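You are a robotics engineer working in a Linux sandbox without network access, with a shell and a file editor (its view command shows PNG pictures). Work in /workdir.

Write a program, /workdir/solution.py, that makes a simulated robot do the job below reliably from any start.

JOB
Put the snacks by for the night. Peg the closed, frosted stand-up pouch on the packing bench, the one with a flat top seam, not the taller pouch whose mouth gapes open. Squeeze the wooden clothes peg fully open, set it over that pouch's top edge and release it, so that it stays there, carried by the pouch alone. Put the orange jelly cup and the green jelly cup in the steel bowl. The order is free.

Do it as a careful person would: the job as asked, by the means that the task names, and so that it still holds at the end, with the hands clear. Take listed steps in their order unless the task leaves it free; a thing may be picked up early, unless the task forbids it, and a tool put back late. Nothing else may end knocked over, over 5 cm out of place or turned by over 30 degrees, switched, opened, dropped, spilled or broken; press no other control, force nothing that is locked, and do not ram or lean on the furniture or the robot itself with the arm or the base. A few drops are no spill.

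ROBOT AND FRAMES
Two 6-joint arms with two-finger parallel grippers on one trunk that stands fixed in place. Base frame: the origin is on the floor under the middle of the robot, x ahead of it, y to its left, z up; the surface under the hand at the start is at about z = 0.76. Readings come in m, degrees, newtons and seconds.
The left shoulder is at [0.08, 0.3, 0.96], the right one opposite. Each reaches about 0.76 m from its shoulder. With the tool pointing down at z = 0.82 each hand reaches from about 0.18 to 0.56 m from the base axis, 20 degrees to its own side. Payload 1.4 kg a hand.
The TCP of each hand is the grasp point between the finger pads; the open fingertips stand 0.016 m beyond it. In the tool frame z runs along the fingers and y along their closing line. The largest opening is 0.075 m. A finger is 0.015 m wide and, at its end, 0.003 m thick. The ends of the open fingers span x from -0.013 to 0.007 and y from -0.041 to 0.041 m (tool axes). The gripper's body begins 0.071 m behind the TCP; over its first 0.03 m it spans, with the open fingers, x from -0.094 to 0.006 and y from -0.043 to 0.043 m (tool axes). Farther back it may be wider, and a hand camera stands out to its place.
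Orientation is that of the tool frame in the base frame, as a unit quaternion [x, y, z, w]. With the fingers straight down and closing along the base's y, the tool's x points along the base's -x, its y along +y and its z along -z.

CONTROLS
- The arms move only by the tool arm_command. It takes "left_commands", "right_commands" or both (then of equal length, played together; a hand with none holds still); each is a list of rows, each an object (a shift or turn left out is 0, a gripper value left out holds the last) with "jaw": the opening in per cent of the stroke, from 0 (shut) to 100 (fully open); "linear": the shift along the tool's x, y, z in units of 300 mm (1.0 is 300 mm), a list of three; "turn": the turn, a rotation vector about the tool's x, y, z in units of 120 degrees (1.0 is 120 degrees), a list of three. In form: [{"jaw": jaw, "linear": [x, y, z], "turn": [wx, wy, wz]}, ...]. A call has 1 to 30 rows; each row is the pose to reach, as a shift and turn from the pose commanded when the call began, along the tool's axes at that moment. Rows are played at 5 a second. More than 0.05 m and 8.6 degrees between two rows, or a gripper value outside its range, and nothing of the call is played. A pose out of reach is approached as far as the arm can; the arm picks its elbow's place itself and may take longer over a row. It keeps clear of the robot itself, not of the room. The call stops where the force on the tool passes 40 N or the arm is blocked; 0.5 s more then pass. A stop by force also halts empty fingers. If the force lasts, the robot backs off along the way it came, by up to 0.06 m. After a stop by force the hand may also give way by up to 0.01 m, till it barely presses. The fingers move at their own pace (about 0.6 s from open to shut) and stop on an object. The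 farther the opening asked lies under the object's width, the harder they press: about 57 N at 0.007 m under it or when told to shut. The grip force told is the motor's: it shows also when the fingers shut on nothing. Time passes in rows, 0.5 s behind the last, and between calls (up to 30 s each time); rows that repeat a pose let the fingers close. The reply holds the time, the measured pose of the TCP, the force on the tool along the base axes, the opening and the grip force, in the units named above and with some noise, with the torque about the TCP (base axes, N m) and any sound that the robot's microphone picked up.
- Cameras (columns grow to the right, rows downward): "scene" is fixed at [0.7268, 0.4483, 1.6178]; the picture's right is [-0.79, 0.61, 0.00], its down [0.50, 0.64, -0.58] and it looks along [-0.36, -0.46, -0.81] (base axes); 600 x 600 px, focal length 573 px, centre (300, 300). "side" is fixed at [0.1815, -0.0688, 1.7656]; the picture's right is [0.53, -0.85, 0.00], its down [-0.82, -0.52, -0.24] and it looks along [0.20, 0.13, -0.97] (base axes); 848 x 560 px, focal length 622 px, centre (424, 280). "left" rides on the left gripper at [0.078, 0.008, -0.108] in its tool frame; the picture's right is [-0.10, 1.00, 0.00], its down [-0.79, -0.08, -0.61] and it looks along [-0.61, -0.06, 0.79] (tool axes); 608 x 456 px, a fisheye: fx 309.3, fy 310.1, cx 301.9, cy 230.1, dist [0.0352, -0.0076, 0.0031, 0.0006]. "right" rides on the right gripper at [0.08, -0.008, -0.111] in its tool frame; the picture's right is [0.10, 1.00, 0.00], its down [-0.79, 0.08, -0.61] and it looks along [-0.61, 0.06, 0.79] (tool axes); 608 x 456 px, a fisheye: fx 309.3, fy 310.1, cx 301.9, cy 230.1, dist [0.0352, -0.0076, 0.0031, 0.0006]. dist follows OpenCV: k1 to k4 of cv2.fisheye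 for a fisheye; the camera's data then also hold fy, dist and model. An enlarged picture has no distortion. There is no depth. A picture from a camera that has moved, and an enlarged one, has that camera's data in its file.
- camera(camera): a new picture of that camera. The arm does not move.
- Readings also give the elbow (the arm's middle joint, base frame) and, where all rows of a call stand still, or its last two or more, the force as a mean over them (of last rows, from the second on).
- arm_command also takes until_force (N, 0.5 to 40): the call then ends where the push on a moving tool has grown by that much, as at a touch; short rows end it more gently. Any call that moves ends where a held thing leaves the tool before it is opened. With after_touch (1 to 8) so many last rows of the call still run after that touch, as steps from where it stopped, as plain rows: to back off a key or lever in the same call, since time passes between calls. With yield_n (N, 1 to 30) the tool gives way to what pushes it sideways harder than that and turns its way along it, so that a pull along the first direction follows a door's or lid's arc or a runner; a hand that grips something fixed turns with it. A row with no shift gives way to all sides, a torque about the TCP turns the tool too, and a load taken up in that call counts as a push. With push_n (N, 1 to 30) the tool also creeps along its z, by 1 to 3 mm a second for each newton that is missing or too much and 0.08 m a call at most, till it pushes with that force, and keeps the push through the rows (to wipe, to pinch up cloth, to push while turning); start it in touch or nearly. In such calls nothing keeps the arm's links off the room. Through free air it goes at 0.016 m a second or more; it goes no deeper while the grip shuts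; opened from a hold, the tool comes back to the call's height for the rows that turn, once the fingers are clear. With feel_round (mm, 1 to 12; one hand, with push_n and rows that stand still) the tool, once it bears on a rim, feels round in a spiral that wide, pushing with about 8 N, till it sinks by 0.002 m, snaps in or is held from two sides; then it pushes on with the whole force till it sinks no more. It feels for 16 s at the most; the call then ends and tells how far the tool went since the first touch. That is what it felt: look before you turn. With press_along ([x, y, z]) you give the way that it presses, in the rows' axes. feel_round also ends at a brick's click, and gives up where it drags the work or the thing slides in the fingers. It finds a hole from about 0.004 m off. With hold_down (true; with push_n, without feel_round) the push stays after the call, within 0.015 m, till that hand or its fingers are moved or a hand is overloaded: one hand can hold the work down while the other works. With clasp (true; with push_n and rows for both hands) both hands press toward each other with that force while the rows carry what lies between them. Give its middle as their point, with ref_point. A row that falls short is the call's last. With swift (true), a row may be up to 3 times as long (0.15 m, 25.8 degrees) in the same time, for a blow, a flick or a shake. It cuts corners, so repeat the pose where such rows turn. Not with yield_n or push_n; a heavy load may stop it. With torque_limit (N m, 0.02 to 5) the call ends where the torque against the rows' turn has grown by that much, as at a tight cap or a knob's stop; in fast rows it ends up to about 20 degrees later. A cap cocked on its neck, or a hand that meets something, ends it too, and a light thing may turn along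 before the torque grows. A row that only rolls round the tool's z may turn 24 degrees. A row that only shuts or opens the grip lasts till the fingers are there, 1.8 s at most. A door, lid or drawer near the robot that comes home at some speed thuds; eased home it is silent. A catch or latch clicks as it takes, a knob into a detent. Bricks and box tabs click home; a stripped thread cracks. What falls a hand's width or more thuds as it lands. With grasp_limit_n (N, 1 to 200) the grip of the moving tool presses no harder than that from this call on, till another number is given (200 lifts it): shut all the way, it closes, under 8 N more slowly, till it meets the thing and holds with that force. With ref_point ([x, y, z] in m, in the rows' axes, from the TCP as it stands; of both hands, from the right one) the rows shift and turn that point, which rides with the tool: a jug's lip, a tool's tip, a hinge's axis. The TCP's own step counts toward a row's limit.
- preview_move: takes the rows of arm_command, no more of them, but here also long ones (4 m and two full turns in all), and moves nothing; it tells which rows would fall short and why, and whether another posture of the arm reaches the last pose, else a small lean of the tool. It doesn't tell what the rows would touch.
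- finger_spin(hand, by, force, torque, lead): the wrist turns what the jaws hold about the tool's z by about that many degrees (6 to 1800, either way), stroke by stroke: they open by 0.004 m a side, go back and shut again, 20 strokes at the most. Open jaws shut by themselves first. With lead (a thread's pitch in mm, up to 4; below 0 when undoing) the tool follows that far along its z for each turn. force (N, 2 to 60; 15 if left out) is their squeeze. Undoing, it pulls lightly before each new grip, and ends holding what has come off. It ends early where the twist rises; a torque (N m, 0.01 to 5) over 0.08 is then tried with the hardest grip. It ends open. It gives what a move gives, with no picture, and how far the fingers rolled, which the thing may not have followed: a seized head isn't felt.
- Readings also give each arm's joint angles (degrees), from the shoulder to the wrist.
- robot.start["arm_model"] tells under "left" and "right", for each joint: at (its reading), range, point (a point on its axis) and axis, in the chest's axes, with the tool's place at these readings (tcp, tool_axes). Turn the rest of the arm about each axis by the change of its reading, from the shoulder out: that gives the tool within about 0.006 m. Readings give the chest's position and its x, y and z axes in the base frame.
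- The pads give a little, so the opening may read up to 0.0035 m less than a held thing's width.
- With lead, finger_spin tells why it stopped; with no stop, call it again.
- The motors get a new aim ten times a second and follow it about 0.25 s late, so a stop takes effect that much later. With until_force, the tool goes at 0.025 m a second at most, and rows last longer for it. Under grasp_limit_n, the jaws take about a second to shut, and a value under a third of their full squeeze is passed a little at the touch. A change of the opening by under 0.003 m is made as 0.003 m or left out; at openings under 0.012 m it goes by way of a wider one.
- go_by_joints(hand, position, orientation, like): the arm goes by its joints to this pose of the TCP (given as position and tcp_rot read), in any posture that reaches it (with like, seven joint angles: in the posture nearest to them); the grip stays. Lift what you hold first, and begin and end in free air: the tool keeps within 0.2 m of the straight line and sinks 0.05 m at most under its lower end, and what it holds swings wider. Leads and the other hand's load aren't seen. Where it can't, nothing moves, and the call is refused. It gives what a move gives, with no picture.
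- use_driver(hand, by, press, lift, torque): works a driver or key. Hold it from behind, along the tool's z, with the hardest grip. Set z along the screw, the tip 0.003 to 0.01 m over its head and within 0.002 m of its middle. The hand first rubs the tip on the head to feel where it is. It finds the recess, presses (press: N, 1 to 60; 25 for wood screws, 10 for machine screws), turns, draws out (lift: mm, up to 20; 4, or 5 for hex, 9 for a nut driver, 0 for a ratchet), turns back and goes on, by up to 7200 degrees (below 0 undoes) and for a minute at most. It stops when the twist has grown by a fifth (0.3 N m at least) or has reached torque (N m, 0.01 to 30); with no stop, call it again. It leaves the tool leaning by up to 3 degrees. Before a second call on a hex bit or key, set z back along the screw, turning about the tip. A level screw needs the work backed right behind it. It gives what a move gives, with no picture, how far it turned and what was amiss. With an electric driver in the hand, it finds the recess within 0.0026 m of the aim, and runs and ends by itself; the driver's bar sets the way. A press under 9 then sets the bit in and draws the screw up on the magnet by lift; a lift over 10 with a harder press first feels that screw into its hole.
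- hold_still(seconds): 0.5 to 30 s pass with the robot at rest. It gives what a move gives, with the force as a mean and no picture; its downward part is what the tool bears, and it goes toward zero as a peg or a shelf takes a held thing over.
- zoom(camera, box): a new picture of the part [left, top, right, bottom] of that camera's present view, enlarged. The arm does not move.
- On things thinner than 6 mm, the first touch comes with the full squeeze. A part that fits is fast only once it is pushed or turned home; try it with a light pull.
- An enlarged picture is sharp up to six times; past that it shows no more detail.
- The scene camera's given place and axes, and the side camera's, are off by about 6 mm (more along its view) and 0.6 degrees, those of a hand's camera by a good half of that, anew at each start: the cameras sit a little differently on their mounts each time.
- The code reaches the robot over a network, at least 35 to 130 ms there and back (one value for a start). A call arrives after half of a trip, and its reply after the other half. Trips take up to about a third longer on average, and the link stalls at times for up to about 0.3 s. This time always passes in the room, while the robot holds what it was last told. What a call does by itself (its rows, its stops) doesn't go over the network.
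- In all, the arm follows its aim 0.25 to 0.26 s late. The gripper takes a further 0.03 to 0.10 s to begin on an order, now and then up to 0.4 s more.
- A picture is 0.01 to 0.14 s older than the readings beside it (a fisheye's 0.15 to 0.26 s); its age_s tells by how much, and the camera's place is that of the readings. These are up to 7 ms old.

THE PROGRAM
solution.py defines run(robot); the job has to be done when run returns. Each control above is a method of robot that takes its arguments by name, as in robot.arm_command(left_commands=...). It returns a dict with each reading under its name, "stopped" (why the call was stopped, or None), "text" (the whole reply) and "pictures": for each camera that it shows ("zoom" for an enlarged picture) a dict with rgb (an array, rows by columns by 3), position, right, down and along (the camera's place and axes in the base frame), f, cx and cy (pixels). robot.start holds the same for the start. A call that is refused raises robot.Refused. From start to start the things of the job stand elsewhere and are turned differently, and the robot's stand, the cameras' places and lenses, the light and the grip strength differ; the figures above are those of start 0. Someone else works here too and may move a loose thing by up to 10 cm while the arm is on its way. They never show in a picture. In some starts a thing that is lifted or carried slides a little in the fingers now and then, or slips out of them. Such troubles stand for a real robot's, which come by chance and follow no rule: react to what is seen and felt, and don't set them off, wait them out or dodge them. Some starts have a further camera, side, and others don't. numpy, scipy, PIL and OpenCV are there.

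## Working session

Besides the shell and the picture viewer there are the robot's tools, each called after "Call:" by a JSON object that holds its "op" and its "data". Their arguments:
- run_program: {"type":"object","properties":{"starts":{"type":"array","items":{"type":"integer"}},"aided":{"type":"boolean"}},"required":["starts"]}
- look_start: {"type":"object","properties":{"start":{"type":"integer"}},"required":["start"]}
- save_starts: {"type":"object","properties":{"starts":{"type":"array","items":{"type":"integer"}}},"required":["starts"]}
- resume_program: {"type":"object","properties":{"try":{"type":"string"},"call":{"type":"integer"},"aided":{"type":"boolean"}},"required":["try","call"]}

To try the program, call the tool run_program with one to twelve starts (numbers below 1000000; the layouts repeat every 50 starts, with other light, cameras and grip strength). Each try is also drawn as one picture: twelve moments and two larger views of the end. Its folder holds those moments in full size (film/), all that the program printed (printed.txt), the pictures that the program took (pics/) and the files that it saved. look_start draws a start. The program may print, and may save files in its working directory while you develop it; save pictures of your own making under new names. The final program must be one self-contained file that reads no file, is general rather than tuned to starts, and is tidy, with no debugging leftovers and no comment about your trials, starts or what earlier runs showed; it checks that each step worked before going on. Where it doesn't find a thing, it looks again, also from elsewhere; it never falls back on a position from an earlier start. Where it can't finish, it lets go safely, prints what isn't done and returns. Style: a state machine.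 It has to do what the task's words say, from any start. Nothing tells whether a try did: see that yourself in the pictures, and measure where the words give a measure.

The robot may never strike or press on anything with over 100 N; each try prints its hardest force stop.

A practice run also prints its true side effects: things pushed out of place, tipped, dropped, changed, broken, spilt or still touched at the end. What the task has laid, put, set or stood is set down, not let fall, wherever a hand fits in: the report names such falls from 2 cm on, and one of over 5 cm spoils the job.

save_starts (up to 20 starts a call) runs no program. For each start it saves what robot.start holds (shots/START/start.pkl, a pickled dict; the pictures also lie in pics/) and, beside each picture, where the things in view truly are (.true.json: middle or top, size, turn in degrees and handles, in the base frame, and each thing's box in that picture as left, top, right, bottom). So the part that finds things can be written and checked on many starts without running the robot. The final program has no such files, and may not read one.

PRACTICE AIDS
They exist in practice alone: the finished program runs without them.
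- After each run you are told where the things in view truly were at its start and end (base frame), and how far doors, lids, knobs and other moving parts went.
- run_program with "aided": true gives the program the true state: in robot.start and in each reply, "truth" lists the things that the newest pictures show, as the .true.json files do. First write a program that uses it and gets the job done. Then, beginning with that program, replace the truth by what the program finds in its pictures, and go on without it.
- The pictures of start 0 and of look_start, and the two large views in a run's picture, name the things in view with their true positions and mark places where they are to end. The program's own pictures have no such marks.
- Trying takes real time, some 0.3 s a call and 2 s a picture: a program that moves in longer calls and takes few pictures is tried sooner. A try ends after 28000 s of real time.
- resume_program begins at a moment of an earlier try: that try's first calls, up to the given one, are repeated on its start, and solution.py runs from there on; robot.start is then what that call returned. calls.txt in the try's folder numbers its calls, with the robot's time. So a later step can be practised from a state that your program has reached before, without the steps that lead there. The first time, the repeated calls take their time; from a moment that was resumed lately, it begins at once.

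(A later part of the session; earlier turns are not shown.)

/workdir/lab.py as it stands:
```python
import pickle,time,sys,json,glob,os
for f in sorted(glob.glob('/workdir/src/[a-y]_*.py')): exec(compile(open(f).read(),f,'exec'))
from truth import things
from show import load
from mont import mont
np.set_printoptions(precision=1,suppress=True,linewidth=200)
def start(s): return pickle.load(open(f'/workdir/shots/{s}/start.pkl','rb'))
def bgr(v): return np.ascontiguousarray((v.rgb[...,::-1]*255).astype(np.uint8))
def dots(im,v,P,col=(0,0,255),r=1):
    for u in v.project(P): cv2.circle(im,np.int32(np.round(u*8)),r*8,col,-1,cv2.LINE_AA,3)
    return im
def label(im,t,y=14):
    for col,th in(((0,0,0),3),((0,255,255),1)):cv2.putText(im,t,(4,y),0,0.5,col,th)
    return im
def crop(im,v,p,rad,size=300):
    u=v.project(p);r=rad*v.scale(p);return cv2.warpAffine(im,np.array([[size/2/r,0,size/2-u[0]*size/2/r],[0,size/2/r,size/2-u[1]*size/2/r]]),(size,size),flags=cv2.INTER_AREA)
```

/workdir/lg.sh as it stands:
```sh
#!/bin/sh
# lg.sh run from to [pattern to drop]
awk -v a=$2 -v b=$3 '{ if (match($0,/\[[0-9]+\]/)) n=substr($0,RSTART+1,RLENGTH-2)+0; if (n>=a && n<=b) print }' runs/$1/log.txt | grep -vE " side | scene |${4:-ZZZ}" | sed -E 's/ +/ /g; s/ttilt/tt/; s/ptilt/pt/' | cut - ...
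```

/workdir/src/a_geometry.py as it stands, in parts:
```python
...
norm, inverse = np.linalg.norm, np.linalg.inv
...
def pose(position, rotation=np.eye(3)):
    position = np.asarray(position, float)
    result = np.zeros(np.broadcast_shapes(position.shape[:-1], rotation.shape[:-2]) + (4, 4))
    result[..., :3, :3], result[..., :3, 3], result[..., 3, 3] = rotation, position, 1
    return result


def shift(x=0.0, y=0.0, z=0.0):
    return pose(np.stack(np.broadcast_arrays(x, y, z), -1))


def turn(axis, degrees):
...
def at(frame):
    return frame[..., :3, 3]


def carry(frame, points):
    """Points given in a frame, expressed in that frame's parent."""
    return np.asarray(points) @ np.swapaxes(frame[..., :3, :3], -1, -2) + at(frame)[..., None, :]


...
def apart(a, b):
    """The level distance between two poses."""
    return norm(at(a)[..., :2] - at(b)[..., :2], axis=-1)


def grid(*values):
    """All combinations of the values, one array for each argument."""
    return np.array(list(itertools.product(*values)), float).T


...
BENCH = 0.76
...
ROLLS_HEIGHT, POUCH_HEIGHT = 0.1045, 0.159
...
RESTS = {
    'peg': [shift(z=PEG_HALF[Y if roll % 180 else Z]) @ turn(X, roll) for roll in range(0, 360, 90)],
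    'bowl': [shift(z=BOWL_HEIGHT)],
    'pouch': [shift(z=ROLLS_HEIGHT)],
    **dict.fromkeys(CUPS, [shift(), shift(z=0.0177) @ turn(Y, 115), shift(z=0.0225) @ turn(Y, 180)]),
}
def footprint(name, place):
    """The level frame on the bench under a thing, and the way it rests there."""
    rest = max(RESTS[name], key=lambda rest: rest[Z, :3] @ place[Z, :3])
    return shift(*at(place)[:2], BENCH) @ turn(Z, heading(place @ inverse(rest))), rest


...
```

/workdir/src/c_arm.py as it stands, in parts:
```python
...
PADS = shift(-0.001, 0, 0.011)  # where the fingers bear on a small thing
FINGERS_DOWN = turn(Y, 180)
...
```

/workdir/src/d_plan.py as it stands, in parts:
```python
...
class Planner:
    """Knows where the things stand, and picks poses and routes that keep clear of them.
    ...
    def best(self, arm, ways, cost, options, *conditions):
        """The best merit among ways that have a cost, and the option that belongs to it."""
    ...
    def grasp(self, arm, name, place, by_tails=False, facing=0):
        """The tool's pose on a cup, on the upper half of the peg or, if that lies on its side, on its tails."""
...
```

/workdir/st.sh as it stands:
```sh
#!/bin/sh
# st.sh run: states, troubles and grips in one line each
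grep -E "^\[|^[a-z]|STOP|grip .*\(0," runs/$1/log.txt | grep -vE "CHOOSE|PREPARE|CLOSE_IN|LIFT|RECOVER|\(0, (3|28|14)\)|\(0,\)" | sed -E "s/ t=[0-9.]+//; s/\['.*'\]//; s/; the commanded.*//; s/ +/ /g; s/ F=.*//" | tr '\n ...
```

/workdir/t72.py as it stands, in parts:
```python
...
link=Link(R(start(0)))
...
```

Call:
{"op": "run_program", "data": {"starts": [600,601,602,603,604,605,606,607,608,609,610,611], "aided": true}}

```text
start 600: the program ran to its end; ended at 425 s after 229 calls; force stops 0; side effects: none; picture: runs/113_start600/film.png
truly, at the start (base frame, m): clothes peg jaw middle [0.34, 0.041, 0.769], turned to -0.0 degrees (shut 0.0, open 12.0); clothes peg middle [0.34, 0.036, 0.763], turned 86.0 degrees; green wafer roll pouch middle [0.479, 0.111, 0.84], turned -2.0 degrees; jelly cup middle [0.464, 0.33, 0.771], turned -63.0 degrees; steel mixing bowl middle [0.628, -0.046, 0.805], turned 6.0 degrees; jelly cup middle [0.389, -0.115, 0.771], turned -42.0 degrees; sealer timer dial middle [0.561, -0.365, 0.791], turned to 0.0 degrees (shut 0.0, open 240.0); memo pad middle [0.579, 0.33, 0.764], turned -110.0 degrees; clear wrapper middle [0.621, 0.361, 0.76], its own corners [[0.588, 0.399, 0.76], [0.58, 0.33, 0.76], [0.655, 0.322, 0.76], [0.662, 0.391, 0.76]], 100% lying open; sealer arm middle [0.713, -0.37, 0.902], turned to -0.0 degrees (shut 0.0, open 20.0); heat sealer middle [0.73, -0.37, 0.809], turned -90.0 degrees; tea carton flap middle [0.727, 0.212, 0.768], turned to 52.0 degrees (shut 0.0, open 88.0); foil tea packet middle [0.795, 0.217, 0.77], turned 94.0 degrees; tea carton middle [0.793, 0.217, 0.772], turned 94.0 degrees
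truly, at the end (base frame, m): clothes peg jaw middle [0.455, 0.109, 0.948], turned to 6.2 degrees (shut 0.0, open 12.0); clothes peg middle [0.455, 0.115, 0.953], turned 145.0 degrees; green wafer roll pouch middle [0.479, 0.111, 0.84], turned -2.0 degrees; jelly cup middle [0.627, -0.071, 0.775], turned -40.0 degrees; steel mixing bowl middle [0.623, -0.046, 0.805], turned 0.0 degrees; jelly cup middle [0.601, -0.035, 0.775], turned -61.0 degrees; sealer timer dial middle [0.561, -0.365, 0.791], turned to 0.0 degrees (shut 0.0, open 240.0); memo pad middle [0.579, 0.33, 0.764], turned -110.0 degrees; sealer arm middle [0.713, -0.37, 0.902], turned to -0.0 degrees (shut 0.0, open 20.0); clear wrapper middle [0.621, 0.361, 0.76], its own corners [[0.588, 0.399, 0.76], [0.58, 0.33, 0.76], [0.655, 0.322, 0.76], [0.662, 0.391, 0.76]], 100% lying open
truly, parts that move: clothes peg jaw turns from 0 (shut) to 12 (open) degrees: -0 at the start, -0 to 12 on the way, 6.2 at the end; sealer timer dial turns from 0 (shut) to 240 (open) degrees: 0 at the start, 0 to 0 on the way, 0 at the end; sealer arm turns from 0 (shut) to 20 (open) degrees: -0 at the start, -0 to -0 on the way, -0 at the end; tea carton flap turns from 0 (shut) to 88 (open) degrees: 52 at the start, 52 to 52 on the way, 52 at the end
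All done.

start 601: the program ran to its end; ended at 445 s after 223 calls; force stops 0; side effects: none; picture: runs/113_start601/film.png
truly, at the start (base frame, m): clothes peg jaw middle [0.332, 0.095, 0.769], turned to -0.0 degrees (shut 0.0, open 12.0); clothes peg middle [0.331, 0.1, 0.763], turned -82.0 degrees; green wafer roll pouch middle [0.551, 0.14, 0.84], turned -61.0 degrees; jelly cup middle [0.439, 0.164, 0.771], turned -100.0 degrees; steel mixing bowl middle [0.634, -0.133, 0.805], turned 24.0 degrees; jelly cup middle [0.386, -0.029, 0.771], turned 100.0 degrees; sealer timer dial middle [0.611, -0.415, 0.791], turned to 0.0 degrees (shut 0.0, open 240.0); memo pad middle [0.629, 0.28, 0.764], turned -110.0 degrees; clear wrapper middle [0.671, 0.311, 0.76], its own corners [[0.638, 0.349, 0.76], [0.63, 0.28, 0.76], [0.705, 0.272, 0.76], [0.712, 0.341, 0.76]], 100% lying open; sealer arm middle [0.763, -0.42, 0.902], turned to -0.0 degrees (shut 0.0, open 20.0); heat sealer middle [0.78, -0.42, 0.809], turned -90.0 degrees; tea carton flap middle [0.777, 0.162, 0.768], turned to 52.0 degrees (shut 0.0, open 88.0)
truly, at the end (base frame, m): clothes peg jaw middle [0.541, 0.152, 0.949], turned to 6.3 degrees (shut 0.0, open 12.0); clothes peg middle [0.547, 0.155, 0.954], turned 105.0 degrees; green wafer roll pouch middle [0.551, 0.14, 0.84], turned -60.0 degrees; jelly cup middle [0.625, -0.152, 0.775], turned -84.0 degrees; steel mixing bowl middle [0.634, -0.133, 0.805], turned 24.0 degrees; jelly cup middle [0.642, -0.118, 0.775], turned 70.0 degrees; sealer timer dial middle [0.611, -0.415, 0.791], turned to 0.0 degrees (shut 0.0, open 240.0); memo pad middle [0.629, 0.28, 0.764], turned -110.0 degrees; clear wrapper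 middle [0.671, 0.311, 0.76], its own corners [[0.638, 0.349, 0.76], [0.63, 0.28, 0.76], [0.705, 0.272, 0.76], [0.712, 0.341, 0.76]], 100% lying open; sealer arm middle [0.763, -0.42, 0.902], turned to -0.0 degrees (shut 0.0, open 20.0)
truly, parts that move: clothes peg jaw turns from 0 (shut) to 12 (open) degrees: -0 at the start, -0 to 12 on the way, 6.3 at the end; sealer timer dial turns from 0 (shut) to 240 (open) degrees: 0 at the start, 0 to 0 on the way, 0 at the end; sealer arm turns from 0 (shut) to 20 (open) degrees: -0 at the start, -0 to -0 on the way, -0 at the end; tea carton flap turns from 0 (shut) to 88 (open) degrees: 52 at the start, 52 to 52 on the way, 52 at the end
no side
All done.

start 602: the program ran to its end; ended at 422 s after 240 calls; force stops 0; side effects: none; picture: runs/113_start602/film.png
truly, at the start (base frame, m): clothes peg jaw middle [0.345, -0.034, 0.769], turned to -0.0 degrees (shut 0.0, open 12.0); clothes peg middle [0.346, -0.039, 0.763], turned 107.0 degrees; green wafer roll pouch middle [0.472, 0.147, 0.84], turned -160.0 degrees; jelly cup middle [0.359, 0.264, 0.771], turned -56.0 degrees; steel mixing bowl middle [0.7, -0.151, 0.805], turned -155.0 degrees; jelly cup middle [0.453, -0.053, 0.771], turned -3.0 degrees; sealer timer dial middle [0.561, -0.415, 0.791], turned to 0.0 degrees (shut 0.0, open 240.0); memo pad middle [0.579, 0.28, 0.764], turned -110.0 degrees; clear wrapper middle [0.621, 0.311, 0.76], its own corners [[0.588, 0.349, 0.76], [0.58, 0.28, 0.76], [0.655, 0.272, 0.76], [0.662, 0.341, 0.76]], 100% lying open; sealer arm middle [0.713, -0.42, 0.902], turned to -0.0 degrees (shut 0.0, open 20.0); heat sealer middle [0.73, -0.42, 0.809], turned -90.0 degrees; tea carton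 flap middle [0.727, 0.162, 0.768], turned to 52.0 degrees (shut 0.0, open 88.0); foil tea packet middle [0.795, 0.167, 0.77], turned 94.0 degrees; tea carton middle [0.793, 0.167, 0.772], turned 94.0 degrees
truly, at the end (base frame, m): clothes peg jaw middle [0.456, 0.141, 0.948], turned to 7.4 degrees (shut 0.0, open 12.0); clothes peg middle [0.459, 0.135, 0.952], turned -160.0 degrees; green wafer roll pouch middle [0.472, 0.147, 0.84], turned -160.0 degrees; jelly cup middle [0.712, -0.131, 0.775], turned -132.0 degrees; steel mixing bowl middle [0.7, -0.151, 0.805], turned -155.0 degrees; jelly cup middle [0.713, -0.171, 0.775], turned -18.0 degrees; sealer timer dial middle [0.561, -0.415, 0.791], turned to 0.0 degrees (shut 0.0, open 240.0); memo pad middle [0.579, 0.28, 0.764], turned -110.0 degrees; clear wrapper middle [0.621, 0.311, 0.76], its own corners [[0.588, 0.349, 0.76], [0.58, 0.28, 0.76], [0.655, 0.272, 0.76], [0.662, 0.341, 0.76]], 100% lying open; sealer arm middle [0.713, -0.42, 0.902], turned to -0.0 degrees (shut 0.0, open 20.0)
truly, parts that move: clothes peg jaw turns from 0 (shut) to 12 (open) degrees: -0 at the start, -0 to 12 on the way, 7.4 at the end; sealer timer dial turns from 0 (shut) to 240 (open) degrees: 0 at the start, 0 to 0 on the way, 0 at the end; sealer arm turns from 0 (shut) to 20 (open) degrees: -0 at the start, -0 to -0 on the way, -0 at the end; tea carton flap turns from 0 (shut) to 88 (open) degrees: 52 at the start, 52 to 52 on the way, 52 at the end
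no side
All done.

start 603: the program ran to its end; ended at 422 s after 229 calls; force stops 0; side effects: none; picture: runs/113_start603/film.png
truly, at the start (base frame, m): clothes peg jaw middle [0.36, 0.077, 0.769], turned to -0.0 degrees (shut 0.0, open 12.0); clothes peg middle [0.357, 0.081, 0.763], turned -47.0 degrees; green wafer roll pouch middle [0.578, 0.104, 0.84], turned 11.0 degrees; jelly cup middle [0.331, 0.185, 0.771], turned 170.0 degrees; steel mixing bowl middle [0.692, -0.184, 0.805], turned -106.0 degrees; jelly cup middle [0.451, -0.254, 0.771], turned 132.0 degrees; memo pad middle [0.579, 0.23, 0.764], turned -110.0 degrees; sealer timer dial middle [0.561, -0.465, 0.791], turned to 0.0 degrees (shut 0.0, open 240.0); clear wrapper middle [0.621, 0.261, 0.76], its own corners [[0.588, 0.299, 0.76], [0.58, 0.23, 0.76], [0.655, 0.222, 0.76], [0.662, 0.291, 0.76]], 100% lying open; sealer arm middle [0.713, -0.47, 0.902], turned to -0.0 degrees (shut 0.0, open 20.0); heat sealer middle [0.73, -0.47, 0.809], turned -90.0 degrees; tea carton flap middle [0.727, 0.112, 0.768], turned to 52.0 degrees (shut 0.0, open 88.0)
truly, at the end (base frame, m): clothes peg jaw middle [0.557, 0.097, 0.949], turned to 6.0 degrees (shut 0.0, open 12.0); clothes peg middle [0.556, 0.104, 0.954], turned 176.0 degrees; green wafer roll pouch middle [0.578, 0.104, 0.84], turned 11.0 degrees; jelly cup middle [0.689, -0.158, 0.775], turned 113.0 degrees; steel mixing bowl middle [0.692, -0.184, 0.805], turned -106.0 degrees; jelly cup middle [0.696, -0.209, 0.775], turned 134.0 degrees; sealer timer dial middle [0.561, -0.465, 0.791], turned to 0.0 degrees (shut 0.0, open 240.0); memo pad middle [0.579, 0.23, 0.764], turned -110.0 degrees;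 clear wrapper middle [0.621, 0.261, 0.76], its own corners [[0.588, 0.299, 0.76], [0.58, 0.23, 0.76], [0.655, 0.222, 0.76], [0.662, 0.291, 0.76]], 100% lying open; sealer arm middle [0.713, -0.47, 0.902], turned to -0.0 degrees (shut 0.0, open 20.0)
truly, parts that move: clothes peg jaw turns from 0 (shut) to 12 (open) degrees: -0 at the start, -0 to 12 on the way, 6 at the end; sealer timer dial turns from 0 (shut) to 240 (open) degrees: 0 at the start, 0 to 0 on the way, 0 at the end; sealer arm turns from 0 (shut) to 20 (open) degrees: -0 at the start, -0 to -0 on the way, -0 at the end; tea carton flap turns from 0 (shut) to 88 (open) degrees: 52 at the start, 52 to 52 on the way, 52 at the end
no side
All done.

start 604: the program ran to its end; ended at 416 s after 220 calls; force stops 0; side effects: none; picture: runs/113_start604/film.png
truly, at the start (base frame, m): clothes peg jaw middle [0.404, -0.055, 0.769], turned to -0.0 degrees (shut 0.0, open 12.0); clothes peg middle [0.402, -0.06, 0.763], turned 71.0 degrees; green wafer roll pouch middle [0.537, 0.041, 0.84], turned -139.0 degrees; jelly cup middle [0.416, 0.087, 0.771], turned -106.0 degrees; steel mixing bowl middle [0.702, -0.278, 0.805], turned -27.0 degrees; jelly cup middle [0.507, -0.241, 0.771], turned 6.0 degrees; memo pad middle [0.629, 0.23, 0.764], turned -110.0 degrees; sealer timer dial middle [0.611, -0.465, 0.791], turned to 0.0 degrees (shut 0.0, open 240.0); clear wrapper middle [0.671, 0.261, 0.76], its own corners [[0.638, 0.299, 0.76], [0.63, 0.23, 0.76], [0.705, 0.222, 0.76], [0.712, 0.291, 0.76]], 100% lying open; sealer arm middle [0.763, -0.47, 0.902], turned to -0.0 degrees (shut 0.0, open 20.0); heat sealer middle [0.78, -0.47, 0.809], turned -90.0 degrees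; tea carton flap middle [0.777, 0.112, 0.768], turned to 52.0 degrees (shut 0.0, open 88.0)
truly, at the end (base frame, m): clothes peg jaw middle [0.524, 0.029, 0.949], turned to 7.3 degrees (shut 0.0, open 12.0); clothes peg middle [0.529, 0.024, 0.954], turned -139.0 degrees; green wafer roll pouch middle [0.537, 0.041, 0.84], turned -139.0 degrees; jelly cup middle [0.693, -0.256, 0.775], turned -164.0 degrees; steel mixing bowl middle [0.702, -0.278, 0.805], turned -27.0 degrees; jelly cup middle [0.699, -0.303, 0.775], turned 36.0 degrees; sealer timer dial middle [0.611, -0.465, 0.791], turned to 0.0 degrees (shut 0.0, open 240.0); memo pad middle [0.629, 0.23, 0.764], turned -110.0 degrees; clear wrapper middle [0.671, 0.261, 0.76], its own corners [[0.638, 0.299, 0.76], [0.63, 0.23, 0.76], [0.705, 0.222, 0.76], [0.712, 0.291, 0.76]], 100% lying open
truly, parts that move: clothes peg jaw turns from 0 (shut) to 12 (open) degrees: -0 at the start, -0 to 12 on the way, 7.3 at the end; sealer timer dial turns from 0 (shut) to 240 (open) degrees: 0 at the start, 0 to 0 on the way, 0 at the end; sealer arm turns from 0 (shut) to 20 (open) degrees: -0 at the start, -0 to -0 on the way, -0 at the end; tea carton flap turns from 0 (shut) to 88 (open) degrees: 52 at the start, 52 to 52 on the way, 52 at the end
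no side
take: the peg is not where it was
take: no hand can get at the peg
All done.

start 605: the program ran to its end; ended at 380 s after 203 calls; force stops 0; side effects: none; picture: runs/113_start605/film.png
truly, at the start (base frame, m): clothes peg jaw middle [0.472, 0.031, 0.769], turned to -0.0 degrees (shut 0.0, open 12.0); clothes peg middle [0.467, 0.03, 0.763], turned 18.0 degrees; green wafer roll pouch middle [0.61, 0.075, 0.84], turned 132.0 degrees; jelly cup middle [0.316, 0.002, 0.771], turned 41.0 degrees; steel mixing bowl middle [0.714, -0.252, 0.805], turned 11.0 degrees; jelly cup middle [0.326, -0.157, 0.771], turned -146.0 degrees; memo pad middle [0.579, 0.23, 0.764], turned -110.0 degrees; sealer timer dial middle [0.561, -0.465, 0.791], turned to 0.0 degrees (shut 0.0, open 240.0); clear wrapper middle [0.621, 0.261, 0.76], its own corners [[0.588, 0.299, 0.76], [0.58, 0.23, 0.76], [0.655, 0.222, 0.76], [0.662, 0.291, 0.76]], 100% lying open; sealer arm middle [0.713, -0.47, 0.902], turned to -0.0 degrees (shut 0.0, open 20.0); heat sealer middle [0.73, -0.47, 0.809], turned -90.0 degrees; tea carton flap middle [0.727, 0.112, 0.768], turned to 52.0 degrees (shut 0.0, open 88.0)
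truly, at the end (base frame, m): clothes peg jaw middle [0.59, 0.084, 0.948], turned to 7.4 degrees (shut 0.0, open 12.0); clothes peg middle [0.595, 0.089, 0.953], turned 33.0 degrees; green wafer roll pouch middle [0.61, 0.075, 0.84], turned 133.0 degrees; jelly cup middle [0.707, -0.229, 0.775], turned -18.0 degrees; steel mixing bowl middle [0.714, -0.252, 0.805], turned 11.0 degrees; jelly cup middle [0.724, -0.267, 0.775], turned -155.0 degrees; sealer timer dial middle [0.561, -0.465, 0.791], turned to 0.0 degrees (shut 0.0, open 240.0); memo pad middle [0.579, 0.23, 0.764], turned -110.0 degrees; clear wrapper middle [0.621, 0.261, 0.76], its own corners [[0.588, 0.299, 0.76], [0.58, 0.23, 0.76], [0.655, 0.222, 0.76], [0.662, 0.291, 0.76]], 100% lying open; sealer arm middle [0.713, -0.47, 0.902], turned to -0.0 degrees (shut 0.0, open 20.0)
truly, parts that move: clothes peg jaw turns from 0 (shut) to 12 (open) degrees: -0 at the start, -0 to 12 on the way, 7.4 at the end; sealer timer dial turns from 0 (shut) to 240 (open) degrees: 0 at the start, 0 to 0 on the way, 0 at the end; sealer arm turns from 0 (shut) to 20 (open) degrees: -0 at the start, -0 to -0 on the way, -0 at the end; tea carton flap turns from 0 (shut) to 88 (open) degrees: 52 at the start, 52 to 52 on the way, 52 at the end
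no side
All done.

start 606: the program ran to its end; ended at 943 s after 492 calls; force stops 0; side effects: none; picture: runs/113_start606/film.png
truly, at the start (base frame, m): clothes peg jaw middle [0.423, 0.02, 0.769], turned to -0.0 degrees (shut 0.0, open 12.0); clothes peg middle [0.419, 0.018, 0.763], turned 23.0 degrees; green wafer roll pouch middle [0.594, 0.042, 0.84], turned -50.0 degrees; jelly cup middle [0.307, 0.014, 0.771], turned 18.0 degrees; steel mixing bowl middle [0.618, -0.262, 0.805], turned 39.0 degrees; jelly cup middle [0.374, -0.091, 0.771], turned -13.0 degrees; memo pad middle [0.579, 0.23, 0.764], turned -110.0 degrees; sealer timer dial middle [0.561, -0.465, 0.791], turned to 0.0 degrees (shut 0.0, open 240.0); clear wrapper middle [0.621, 0.261, 0.76], its own corners [[0.588, 0.299, 0.76], [0.58, 0.23, 0.76], [0.655, 0.222, 0.76], [0.662, 0.291, 0.76]], 100% lying open; sealer arm middle [0.713, -0.47, 0.902], turned to -0.0 degrees (shut 0.0, open 20.0); heat sealer middle [0.73, -0.47, 0.809], turned -90.0 degrees; tea carton flap middle [0.727, 0.112, 0.768], turned to 52.0 degrees (shut 0.0, open 88.0)
truly, at the end (base frame, m): clothes peg jaw middle [0.583, 0.06, 0.95], turned to 6.1 degrees (shut 0.0, open 12.0); clothes peg middle [0.579, 0.055, 0.954], turned 171.0 degrees; green wafer roll pouch middle [0.594, 0.042, 0.84], turned -50.0 degrees; jelly cup middle [0.609, -0.242, 0.775], turned -46.0 degrees; steel mixing bowl middle [0.618, -0.262, 0.805], turned 39.0 degrees; jelly cup middle [0.606, -0.283, 0.775], turned -17.0 degrees; sealer timer dial middle [0.561, -0.465, 0.791], turned to 0.0 degrees (shut 0.0, open 240.0); memo pad middle [0.579, 0.23, 0.764], turned -110.0 degrees; clear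 wrapper middle [0.621, 0.261, 0.76], its own corners [[0.588, 0.299, 0.76], [0.58, 0.23, 0.76], [0.655, 0.222, 0.76], [0.662, 0.291, 0.76]], 100% lying open; sealer arm middle [0.713, -0.47, 0.902], turned to -0.0 degrees (shut 0.0, open 20.0)
truly, parts that move: clothes peg jaw turns from 0 (shut) to 12 (open) degrees: -0 at the start, -0 to 12 on the way, 6.1 at the end; sealer timer dial turns from 0 (shut) to 240 (open) degrees: 0 at the start, 0 to 0 on the way, 0 at the end; sealer arm turns from 0 (shut) to 20 (open) degrees: -0 at the start, -0 to -0 on the way, -0 at the end; tea carton flap turns from 0 (shut) to 88 (open) degrees: 52 at the start, 52 to 52 on the way, 52 at the end
no side
take: no hand can get at the orange cup
inspect: the orange cup is not where it was
inspect: the orange cup is not where it was
hover: the peg is not held so that it opens well
lift: the peg is not in the left hand
lift: the peg is not held so that it opens well
All done.

start 607: the program ran to its end; ended at 540 s after 388 calls; force stops 0; side effects: peg was dropped, not set down; picture: runs/113_start607/film.png
truly, at the start (base frame, m): clothes peg jaw middle [0.363, 0.069, 0.769], turned to -0.0 degrees (shut 0.0, open 12.0); clothes peg middle [0.367, 0.071, 0.763], turned -151.0 degrees; green wafer roll pouch middle [0.485, 0.106, 0.84], turned 63.0 degrees; jelly cup middle [0.306, 0.134, 0.771], turned -79.0 degrees; steel mixing bowl middle [0.578, -0.192, 0.805], turned -129.0 degrees; jelly cup middle [0.354, -0.072, 0.771], turned -92.0 degrees; memo pad middle [0.579, 0.28, 0.764], turned -110.0 degrees; sealer timer dial middle [0.561, -0.415, 0.791], turned to 0.0 degrees (shut 0.0, open 240.0); clear wrapper middle [0.621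, 0.311, 0.76], its own corners [[0.588, 0.349, 0.76], [0.58, 0.28, 0.76], [0.655, 0.272, 0.76], [0.662, 0.341, 0.76]], 100% lying open; sealer arm middle [0.713, -0.42, 0.902], turned to -0.0 degrees (shut 0.0, open 20.0); heat sealer middle [0.73, -0.42, 0.809], turned -90.0 degrees; tea carton flap middle [0.727, 0.162, 0.768], turned to 52.0 degrees (shut 0.0, open 88.0); foil tea packet middle [0.795, 0.167, 0.77], turned 94.0 degrees; tea carton middle [0.793, 0.167, 0.772], turned 94.0 degrees
truly, at the end (base frame, m): clothes peg jaw middle [0.436, 0.052, 0.765], turned to -0.0 degrees (shut 0.0, open 12.0); clothes peg middle [0.443, 0.05, 0.765], turned 111.0 degrees; green wafer roll pouch middle [0.485, 0.106, 0.84], turned 63.0 degrees; jelly cup middle [0.56, -0.173, 0.775], turned -157.0 degrees; steel mixing bowl middle [0.578, -0.192, 0.805], turned -129.0 degrees; jelly cup middle [0.575, -0.217, 0.775], turned -83.0 degrees; sealer timer dial middle [0.561, -0.415, 0.791], turned to 0.0 degrees (shut 0.0, open 240.0); memo pad middle [0.579, 0.28, 0.764], turned -110.0 degrees; sealer arm middle [0.713, -0.42, 0.902], turned to -0.0 degrees (shut 0.0, open 20.0); clear wrapper middle [0.621, 0.311, 0.76], its own corners [[0.588, 0.349, 0.76], [0.58, 0.28, 0.76], [0.655, 0.272, 0.76], [0.662, 0.341, 0.76]], 100% lying open
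truly, parts that move: clothes peg jaw turns from 0 (shut) to 12 (open) degrees: -0 at the start, -0 to -0 on the way, -0 at the end; sealer timer dial turns from 0 (shut) to 240 (open) degrees: 0 at the start, 0 to 0 on the way, 0 at the end; sealer arm turns from 0 (shut) to 20 (open) degrees: -0 at the start, -0 to -0 on the way, -0 at the end; tea carton flap turns from 0 (shut) to 88 (open) degrees: 52 at the start, 52 to 52 on the way, 52 at the end

take: no hand can get at the peg
take: no hand can get at the peg
take: no hand can get at the peg
take: no hand can get at the peg
take: no hand can get at the peg
take: no hand can get at the peg
take: no hand can get at the peg
take: no hand can get at the peg
take: no hand can get at the peg
take: no hand can get at the peg
take: no hand can get at the peg
take: no hand can get at the peg
take: no hand can get at the peg
take: no hand can get at the peg
Not done: the peg on the closed pouch

start 608: the program ran to its end; ended at 469 s after 259 calls; force stops 0; side effects: none; picture: runs/113_start608/film.png
truly, at the start (base frame, m): clothes peg jaw middle [0.32, 0.02, 0.769], turned to -0.0 degrees (shut 0.0, open 12.0); clothes peg middle [0.316, 0.018, 0.763], turned 21.0 degrees; green wafer roll pouch middle [0.57, 0.057, 0.84], turned 125.0 degrees; jelly cup middle [0.357, 0.099, 0.771], turned 71.0 degrees; steel mixing bowl middle [0.68, -0.196, 0.805], turned -1.0 degrees; jelly cup middle [0.458, -0.302, 0.771], turned -19.0 degrees; memo pad middle [0.579, 0.23, 0.764], turned -110.0 degrees; sealer timer dial middle [0.561, -0.465, 0.791], turned to 0.0 degrees (shut 0.0, open 240.0); clear wrapper middle [0.621, 0.261, 0.76], its own corners [[0.588, 0.299, 0.76], [0.58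, 0.23, 0.76], [0.655, 0.222, 0.76], [0.662, 0.291, 0.76]], 100% lying open; sealer arm middle [0.713, -0.47, 0.902], turned to -0.0 degrees (shut 0.0, open 20.0); heat sealer middle [0.73, -0.47, 0.809], turned -90.0 degrees; tea carton flap middle [0.727, 0.112, 0.768], turned to 52.0 degrees (shut 0.0, open 88.0)
truly, at the end (base frame, m): clothes peg jaw middle [0.552, 0.068, 0.948], turned to 7.3 degrees (shut 0.0, open 12.0); clothes peg middle [0.557, 0.072, 0.954], turned 51.0 degrees; green wafer roll pouch middle [0.57, 0.057, 0.84], turned 126.0 degrees; jelly cup middle [0.665, -0.175, 0.775], turned -34.0 degrees; steel mixing bowl middle [0.68, -0.196, 0.805], turned -1.0 degrees; jelly cup middle [0.682, -0.218, 0.775], turned 4.0 degrees; sealer timer dial middle [0.561, -0.465, 0.791], turned to 0.0 degrees (shut 0.0, open 240.0); memo pad middle [0.579, 0.23, 0.764], turned -110.0 degrees; clear wrapper middle [0.621, 0.261, 0.76], its own corners [[0.588, 0.299, 0.76], [0.58, 0.23, 0.76], [0.655, 0.222, 0.76], [0.662, 0.291, 0.76]], 100% lying open; sealer arm middle [0.713, -0.47, 0.902], turned to -0.0 degrees (shut 0.0, open 20.0)
truly, parts that move: clothes peg jaw turns from 0 (shut) to 12 (open) degrees: -0 at the start, -0 to 12 on the way, 7.3 at the end; sealer timer dial turns from 0 (shut) to 240 (open) degrees: 0 at the start, 0 to 0 on the way, 0 at the end; sealer arm turns from 0 (shut) to 20 (open) degrees: -0 at the start, -0 to -0 on the way, -0 at the end; tea carton flap turns from 0 (shut) to 88 (open) degrees: 52 at the start, 52 to 52 on the way, 52 at the end
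   STOP stopped in row 5 (right hand): the held thing left the tool; the commanded pose is now the measured one
lift: the orange cup is not in the right hand
All done.

start 609: the program ran to its end; ended at 449 s after 234 calls; force stops 0; side effects: none; picture: runs/113_start609/film.png
truly, at the start (base frame, m): clothes peg jaw middle [0.367, 0.008, 0.769], turned to -0.0 degrees (shut 0.0, open 12.0); clothes peg middle [0.367, 0.013, 0.763], turned -95.0 degrees; green wafer roll pouch middle [0.454, 0.091, 0.84], turned -46.0 degrees; jelly cup middle [0.356, 0.243, 0.771], turned -25.0 degrees; steel mixing bowl middle [0.602, -0.125, 0.805], turned 83.0 degrees; jelly cup middle [0.367, -0.062, 0.771], turned 54.0 degrees; sealer timer dial middle [0.561, -0.365, 0.791], turned to 0.0 degrees (shut 0.0, open 240.0); memo pad middle [0.579, 0.33, 0.764], turned -110.0 degrees; clear wrapper middle [0.621, 0.361, 0.76], its own corners [[0.588, 0.399, 0.76], [0.58, 0.33, 0.76], [0.655, 0.322, 0.76], [0.662, 0.391, 0.76]], 100% lying open; sealer arm middle [0.713, -0.37, 0.902], turned to -0.0 degrees (shut 0.0, open 20.0); heat sealer middle [0.73, -0.37, 0.809], turned -90.0 degrees; tea carton flap middle [0.727, 0.212, 0.768], turned to 52.0 degrees (shut 0.0, open 88.0); foil tea packet middle [0.795, 0.217, 0.77], turned 94.0 degrees; tea carton middle [0.793, 0.217, 0.772], turned 94.0 degrees
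truly, at the end (base frame, m): clothes peg jaw middle [0.435, 0.105, 0.949], turned to 6.0 degrees (shut 0.0, open 12.0); clothes peg middle [0.44, 0.11, 0.953], turned 108.0 degrees; green wafer roll pouch middle [0.454, 0.091, 0.84], turned -46.0 degrees; jelly cup middle [0.591, -0.104, 0.775], turned -30.0 degrees; steel mixing bowl middle [0.602, -0.125, 0.805], turned 83.0 degrees; jelly cup middle [0.59, -0.15, 0.775], turned 14.0 degrees; sealer timer dial middle [0.561, -0.365, 0.791], turned to 0.0 degrees (shut 0.0, open 240.0); memo pad middle [0.579, 0.33, 0.764], turned -110.0 degrees; sealer arm middle [0.713, -0.37, 0.902], turned to -0.0 degrees (shut 0.0, open 20.0); clear wrapper middle [0.621, 0.361, 0.76], its own corners [[0.588, 0.399, 0.76], [0.58, 0.33, 0.76], [0.655, 0.322, 0.76], [0.662, 0.391, 0.76]], 100% lying open
truly, parts that move: clothes peg jaw turns from 0 (shut) to 12 (open) degrees: -0 at the start, -0 to 12 on the way, 6 at the end; sealer timer dial turns from 0 (shut) to 240 (open) degrees: 0 at the start, 0 to 0 on the way, 0 at the end; sealer arm turns from 0 (shut) to 20 (open) degrees: -0 at the start, -0 to -0 on the way, -0 at the end; tea carton flap turns from 0 (shut) to 88 (open) degrees: 52 at the start, 52 to 52 on the way, 52 at the end
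All done.

start 610: the program ran to its end; ended at 384 s after 197 calls; force stops 0; side effects: none; picture: runs/113_start610/film.png
truly, at the start (base frame, m): clothes peg jaw middle [0.362, -0.066, 0.769], turned to -0.0 degrees (shut 0.0, open 12.0); clothes peg middle [0.36, -0.07, 0.763], turned 66.0 degrees; green wafer roll pouch middle [0.492, 0.059, 0.84], turned 11.0 degrees; jelly cup middle [0.457, 0.171, 0.771], turned -81.0 degrees; steel mixing bowl middle [0.63, -0.125, 0.805], turned -103.0 degrees; jelly cup middle [0.444, -0.223, 0.771], turned 18.0 degrees; memo pad middle [0.579, 0.28, 0.764], turned -110.0 degrees; sealer timer dial middle [0.561, -0.415, 0.791], turned to 0.0 degrees (shut 0.0, open 240.0); clear wrapper middle [0.621, 0.311, 0.76], its own corners [[0.588, 0.349, 0.76], [0.58, 0.28, 0.76], [0.655, 0.272, 0.76], [0.662, 0.341, 0.76]], 100% lying open; sealer arm middle [0.713, -0.42, 0.902], turned to -0.0 degrees (shut 0.0, open 20.0); heat sealer middle [0.73, -0.42, 0.809], turned -90.0 degrees; tea carton flap middle [0.727, 0.162, 0.768], turned to 52.0 degrees (shut 0.0, open 88.0); foil tea packet middle [0.795, 0.167, 0.77], turned 94.0 degrees; tea carton middle [0.793, 0.167, 0.772], turned 94.0 degrees
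truly, at the end (base frame, m): clothes peg jaw middle [0.469, 0.06, 0.948], turned to 6.4 degrees (shut 0.0, open 12.0); clothes peg middle [0.471, 0.053, 0.953], turned -117.0 degrees; green wafer roll pouch middle [0.491, 0.06, 0.84], turned 10.0 degrees; jelly cup middle [0.633, -0.148, 0.775], turned -59.0 degrees; steel mixing bowl middle [0.63, -0.125, 0.805], turned -103.0 degrees; jelly cup middle [0.615, -0.115, 0.775], turned 8.0 degrees; sealer timer dial middle [0.561, -0.415, 0.791], turned to 0.0 degrees (shut 0.0, open 240.0); memo pad middle [0.579, 0.28, 0.764], turned -110.0 degrees; clear wrapper middle [0.621, 0.311, 0.76], its own corners [[0.588, 0.349, 0.76], [0.58, 0.28, 0.76], [0.655, 0.272, 0.76], [0.662, 0.341, 0.76]], 100% lying open; sealer arm middle [0.713, -0.42, 0.902], turned to -0.0 degrees (shut 0.0, open 20.0)
truly, parts that move: clothes peg jaw turns from 0 (shut) to 12 (open) degrees: -0 at the start, -0 to 12 on the way, 6.4 at the end; sealer timer dial turns from 0 (shut) to 240 (open) degrees: 0 at the start, 0 to 0 on the way, 0 at the end; sealer arm turns from 0 (shut) to 20 (open) degrees: -0 at the start, -0 to -0 on the way, -0 at the end; tea carton flap turns from 0 (shut) to 88 (open) degrees: 52 at the start, 52 to 52 on the way, 52 at the end
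no side
All done.

start 611: the program ran to its end; ended at 376 s after 213 calls; force stops 0; side effects: none; picture: runs/113_start611/film.png
truly, at the start (base frame, m): clothes peg jaw middle [0.419, 0.044, 0.769], turned to -0.0 degrees (shut 0.0, open 12.0); clothes peg middle [0.415, 0.041, 0.763], turned 36.0 degrees; green wafer roll pouch middle [0.54, 0.138, 0.84], turned -7.0 degrees; jelly cup middle [0.464, 0.263, 0.771], turned -106.0 degrees; steel mixing bowl middle [0.705, -0.173, 0.805], turned -140.0 degrees; jelly cup middle [0.482, -0.205, 0.771], turned 116.0 degrees; sealer timer dial middle [0.611, -0.415, 0.791], turned to 0.0 degrees (shut 0.0, open 240.0); memo pad middle [0.629, 0.28, 0.764], turned -110.0 degrees; clear wrapper middle [0.671, 0.311, 0.76], its own corners [[0.638, 0.349, 0.76], [0.63, 0.28, 0.76], [0.705, 0.272, 0.76], [0.712, 0.341, 0.76]], 100% lying open; sealer arm middle [0.763, -0.42, 0.902], turned to -0.0 degrees (shut 0.0, open 20.0); heat sealer middle [0.78, -0.42, 0.809], turned -90.0 degrees; tea carton flap middle [0.777, 0.162, 0.768], turned to 52.0 degrees (shut 0.0, open 88.0)
truly, at the end (base frame, m): clothes peg jaw middle [0.521, 0.145, 0.949], turned to 6.1 degrees (shut 0.0, open 12.0); clothes peg middle [0.521, 0.138, 0.954], turned -166.0 degrees; green wafer roll pouch middle [0.54, 0.139, 0.84], turned -8.0 degrees; jelly cup middle [0.712, -0.154, 0.775], turned -127.0 degrees; steel mixing bowl middle [0.705, -0.173, 0.805], turned -140.0 degrees; jelly cup middle [0.715, -0.194, 0.775], turned 135.0 degrees; sealer timer dial middle [0.611, -0.415, 0.791], turned to 0.0 degrees (shut 0.0, open 240.0); memo pad middle [0.629, 0.28, 0.764], turned -110.0 degrees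; clear wrapper middle [0.671, 0.311, 0.76], its own corners [[0.638, 0.349, 0.76], [0.63, 0.28, 0.76], [0.705, 0.272, 0.76], [0.712, 0.341, 0.76]], 100% lying open; sealer arm middle [0.763, -0.42, 0.902], turned to -0.0 degrees (shut 0.0, open 20.0)
truly, parts that move: clothes peg jaw turns from 0 (shut) to 12 (open) degrees: -0 at the start, -0 to 12 on the way, 6.1 at the end; sealer timer dial turns from 0 (shut) to 240 (open) degrees: 0 at the start, 0 to 0 on the way, 0 at the end; sealer arm turns from 0 (shut) to 20 (open) degrees: -0 at the start, -0 to -0 on the way, -0 at the end; tea carton flap turns from 0 (shut) to 88 (open) degrees: 52 at the start, 52 to 52 on the way, 52 at the end
no side
All done.
```

```bash
cd /workdir && ./st.sh 113_start607 | cut -c1-1500; echo; ./st.sh 113_start606 | cut -c1-2500; echo; ./st.sh 113_start604
```

```text
[9] INSPECT None|[18] TAKE right| [30] grip right (0, 18) -> 0.0272|[31] PUT_IN_BOWL right|[50] INSPECT right|[58] TAKE right| [73] grip right (0, 18) -> 0.0268|[74] PUT_IN_BOWL right|[92] INSPECT right|[100] TAKE right| [116] grip right (0, 200) -> 0.0086|[117] RELAY right| STOP stopped in row 14 (right hand): the held thing left the tool|relay: the right arm stopped: stopped in row 14 (right hand): the held thing left the tool|[124] INSPECT right|[132] TAKE right|take: no hand can get at the peg|[136] INSPECT right|[143] TAKE right|take: no hand can get at the peg|[147] INSPECT right|[155] TAKE right|take: no hand can get at the peg|[159] INSPECT right|[166] TAKE right|take: no hand can get at the peg|[170] INSPECT right|[177] TAKE right|take: no hand can get at the peg|[181] INSPECT right|[189] TAKE right|take: no hand can get at the peg|[193] INSPECT right|[201] TAKE right|take: no hand can get at the peg|[205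] INSPECT right|[212] TAKE right|take: no hand can get at the peg|[216] INSPECT right|[224] TAKE right|take: no hand can get at the peg|[228] INSPECT right|[235] TAKE right|take: no hand can get at the peg|[239] INSPECT right|[246] TAKE right|take: no hand can get at the peg|[250] INSPECT right|[259] TAKE right|take: no hand can get at the peg|[263] INSPECT right|[270] TAKE right|take: no hand can get at the peg|[274] INSPECT right|[282] TAKE right|take: no hand can get at the peg|[286] INSPECT right|[294] TAKE right|take: no hand can get at the peg|[298] INSPECT rig

no side|[9] INSPECT None|[17] TAKE right| [27] grip right (0, 18) -> 0.0269|[28] PUT_IN_BOWL right|[45] SEARCH right|[58] SEARCH right|[100] INSPECT right|[107] TAKE right|take: no hand can get at the orange cup|[113] INSPECT right|inspect: the orange cup is not where it was|[127] SEARCH left|[144] INSPECT left|[151] TAKE right| [161] grip right (0, 18) -> 0.027|[162] PUT_IN_BOWL right|[182] SEARCH right|[191] INSPECT right|inspect: the orange cup is not where it was|[205] SEARCH right|[246] INSPECT right|[255] TAKE left| [269] grip right (0, 200) -> 0.0091|[270] RELAY right|[283] INSPECT right|[292] TAKE left| [303] grip left (0, 200) -> 0.0053|[308] APPROACH left|[310] HOVER left|hover: the peg is not held so that it opens well|[331] INSPECT left|[340] TAKE left| [350] grip left (0, 200) -> 0.0|lift: the peg is not in the left hand|[359] INSPECT left|[368] TAKE left| [378] grip left (0, 200) -> 0.004|lift: the peg is not held so that it opens well|[399] INSPECT left|[408] TAKE left| [418] grip left (0, 200) -> 0.0077|[423] APPROACH left|[425] HOVER left|[437] FEEL_EDGE left|[456] STRADDLE left|[483] EASE left| [485] grip left (0, 6) -> 0.0093|[485] LET_GO left|[488] CHECK_PEG left|

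no side|[9] INSPECT None|[17] TAKE right| [27] grip right (0, 18) -> 0.0272|[28] PUT_IN_BOWL right|[47] INSPECT right|[54] TAKE right| [64] grip right (0, 18) -> 0.0267|[65] PUT_IN_BOWL right|[83] INSPECT right|[90] TAKE right|take: the peg is not where it was|[98] INSPECT left|[105] TAKE right|take: no hand can get at the peg|[109] INSPECT right|[116] TAKE right| [127] grip right (0, 200) -> 0.0087|[128] RELAY right|[141] INSPECT right|[148] TAKE right| [161] grip right (0, 200) -> 0.0077|[166] APPROACH right|[168] HOVER right|[181] FEEL_EDGE right|[198] STRADDLE right|[211] EASE right| [213] grip right (0, 6) -> 0.0092|[213] LET_GO right|[216] CHECK_PEG right|
```

View /workdir/runs/113_start607/film.png

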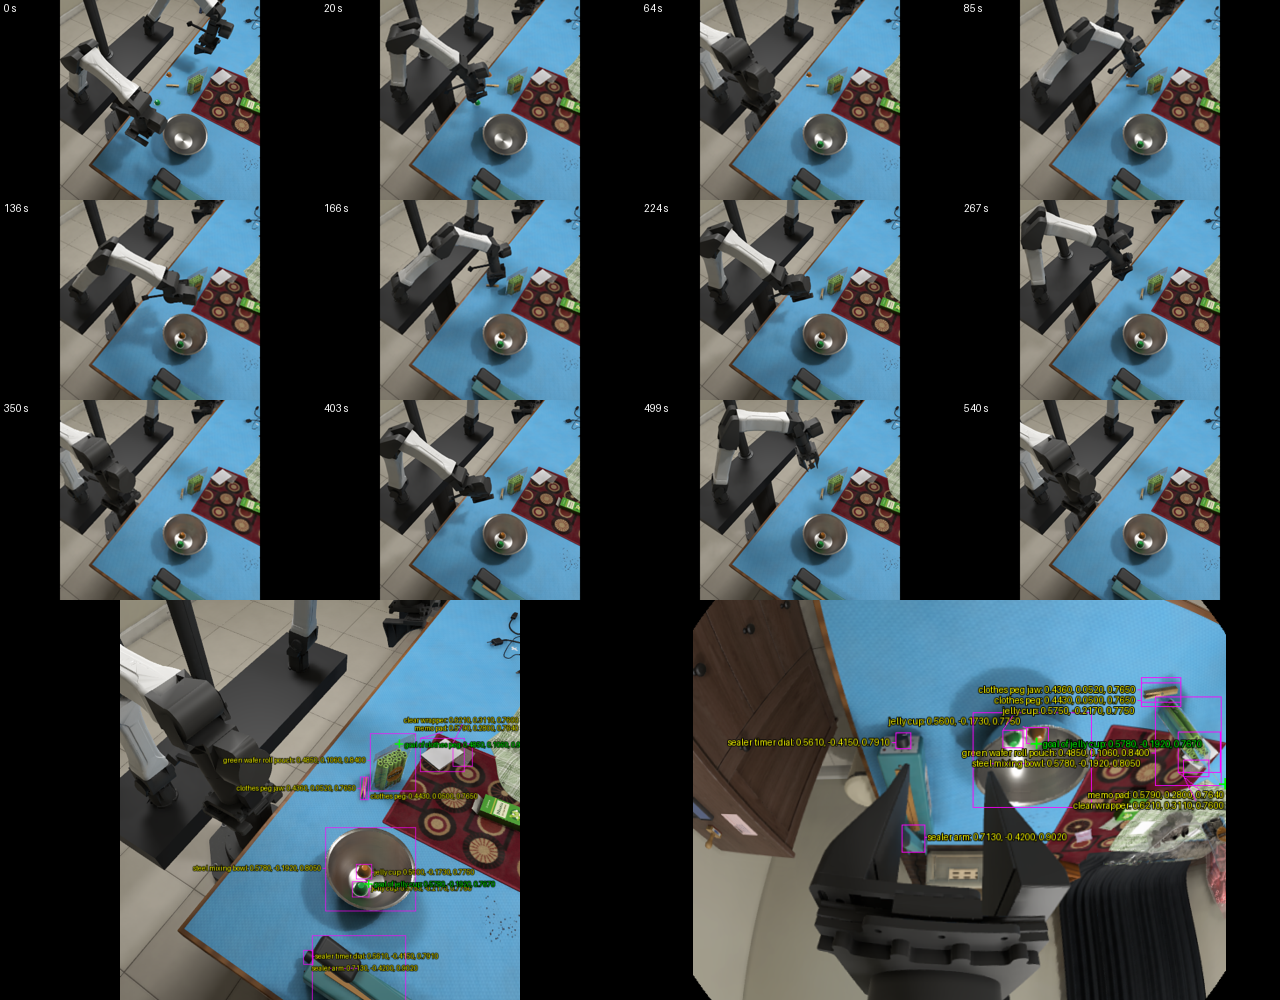

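```bash
cd /workdir && cat > t77.py <<'EOF'
from t72 import *
arms=link.arms
def wide(P,arm,place,opening=0.028):
    foot,rest=footprint('peg',place)
    facing,skew,tilt,roll,along=grid((0,180),(-20,0,20),range(-20,61,10),(-28,-14,0,14,28),(-.028,-.014,0,.014,.028))
    cost=(tilt/30-.3)**2+abs(roll)/10+abs(skew)/10+abs(along)/.02
    axes=turn(Z,facing+skew)@FINGERS_DOWN@turn(X,roll)@turn(Y,-tilt)
    corners=[(x,y,z) for x,z in ((0.006,0),(-0.005,0),(-0.024,-0.02)) for y in (-0.008,0.008)]
    tips=shift(z=0.0025-carry(axes,corners)[...,Z].min(1))@axes@shift(z=-0.016)
    pads=at(tips@PADS)*[1,1,0]
    tools=foot@shift(along)@pose(-pads)@tips
    ways=tools[:,None]@shift(z=-np.array([0,.025,.05]))
    return P.best(arm,ways,cost,np.c_[facing,skew,tilt,roll,along*1000],opening,('peg','bench','arm','load'),-0.008)
def now(P,place):
    return max(P.grasp(a,'peg',place,facing=f)[0] for a in arms.values() for f in (0,180))
if __name__=='__main__':
    P=Planner(arms);P.places['pouch']=shift(.485,.106,BENCH+ROLLS_HEIGHT)@turn(Z,63);P.places['bowl']=shift(.578,-.192,.85)
    for h in (111,-69):
        place=shift(.44,.051,BENCH)@turn(Z,h)@RESTS['peg'][1]
        print(now(P,place),[wide(P,a,place) for a in arms.values()])
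    rng=np.random.default_rng(1);res=[]
    t0=time.time()
    while len(res)<120:
        P=Planner(arms);F=shift(rng.uniform(.45,.6),rng.uniform(.04,.15),BENCH+ROLLS_HEIGHT)@turn(Z,rng.uniform(0,360))
        P.places['pouch']=F;P.places['bowl']=shift(.65,-.18,.85)
        place=shift(*(at(F)[:2]+rng.uniform(-.16,.12,2)),BENCH)@turn(Z,rng.uniform(0,360))@RESTS['peg'][rng.integers(2)]
        pts=carry(inverse(F)@place,grid(np.linspace(-.036,.036,9),[0],[0]).T)
        a=np.linspace(0,6.28,80);lens=np.c_[.066*np.cos(a),.028*np.sin(a)]
        if ((pts[:,0]/.066)**2+(pts[:,1]/.028)**2).min()<1: continue
        gap=norm(pts[:,None,:2]-lens,axis=-1).min()-.006
        if not 0<gap<.07 or apart(place,P.places['bowl'])<.1: continue
        w=max((wide(P,a,place) for a in arms.values()),key=first)
        res.append((gap,now(P,place),w[0]))
    res=np.array(res);print(time.time()-t0)
    for lo in np.arange(0,.07,.01):
        r=res[(res[:,0]>lo)&(res[:,0]<lo+.01)];print(f'{lo:.2f}',len(r),'now',np.isfinite(r[:,1]).sum(),(r[:,1]>-6).sum(),'wide',np.isfinite(r[:,2]).sum(),(r[:,2]>-8).sum())
EOF
python3 t77.py; ./lg.sh 113_start607 116 124 "ZZZ" 220
```

```text
-inf [(np.float64(-7.7104494063212625), array([180., -20., -10., -14., -28.])), (np.float64(-8.398483410228744), array([180.,   0., -20., -14., -28.]))]
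-inf [(np.float64(-7.710449406321247), array([  0., -20., -10., -14.,  28.])), (np.float64(-8.398483410228666), array([  0.,   0., -20., -14.,  28.]))]
13.885114669799805
0.00 12 now 1 0 wide 11 9
0.01 22 now 5 4 wide 18 18
0.02 17 now 7 6 wide 14 13
0.03 20 now 12 11 wide 17 17
0.04 16 now 14 12 wide 16 14
0.05 17 now 12 12 wide 15 14
0.06 16 now 14 14 wide 15 15
0.07 0 now 0 0 wide 0 0
 [116] grip right (0, 200) -> 0.0086 F=55.2 z=771.1
 [117] line right left [ 0.6 2.2 -1.9 0.1 -0. -0.4] F=[0.1, 0.1, -2.7] w=0.0086
[117] t=171.1 RELAY ['peg'] right
 [117] onto_bench right -0.36
 STOP stopped in row 14 (right hand): the held thing left the tool; the commanded pose is now the measured one
 SOUND ['heard: thud']
relay: the right arm stopped: stopped in row 14 (right hand): the held thing left the tool; the commanded pose is now the measured one
[119] t=182.6 RECOVER ['peg'] right
 [120] grip right (0.044,) -> 0.0445 F=0.1
[121] t=190.6 CHOOSE ['peg'] right
[124] t=190.6 INSPECT ['peg'] right
 [124] choose_taker right
 [124] vantage left -7.86
 [124] vantage right -6.87
```

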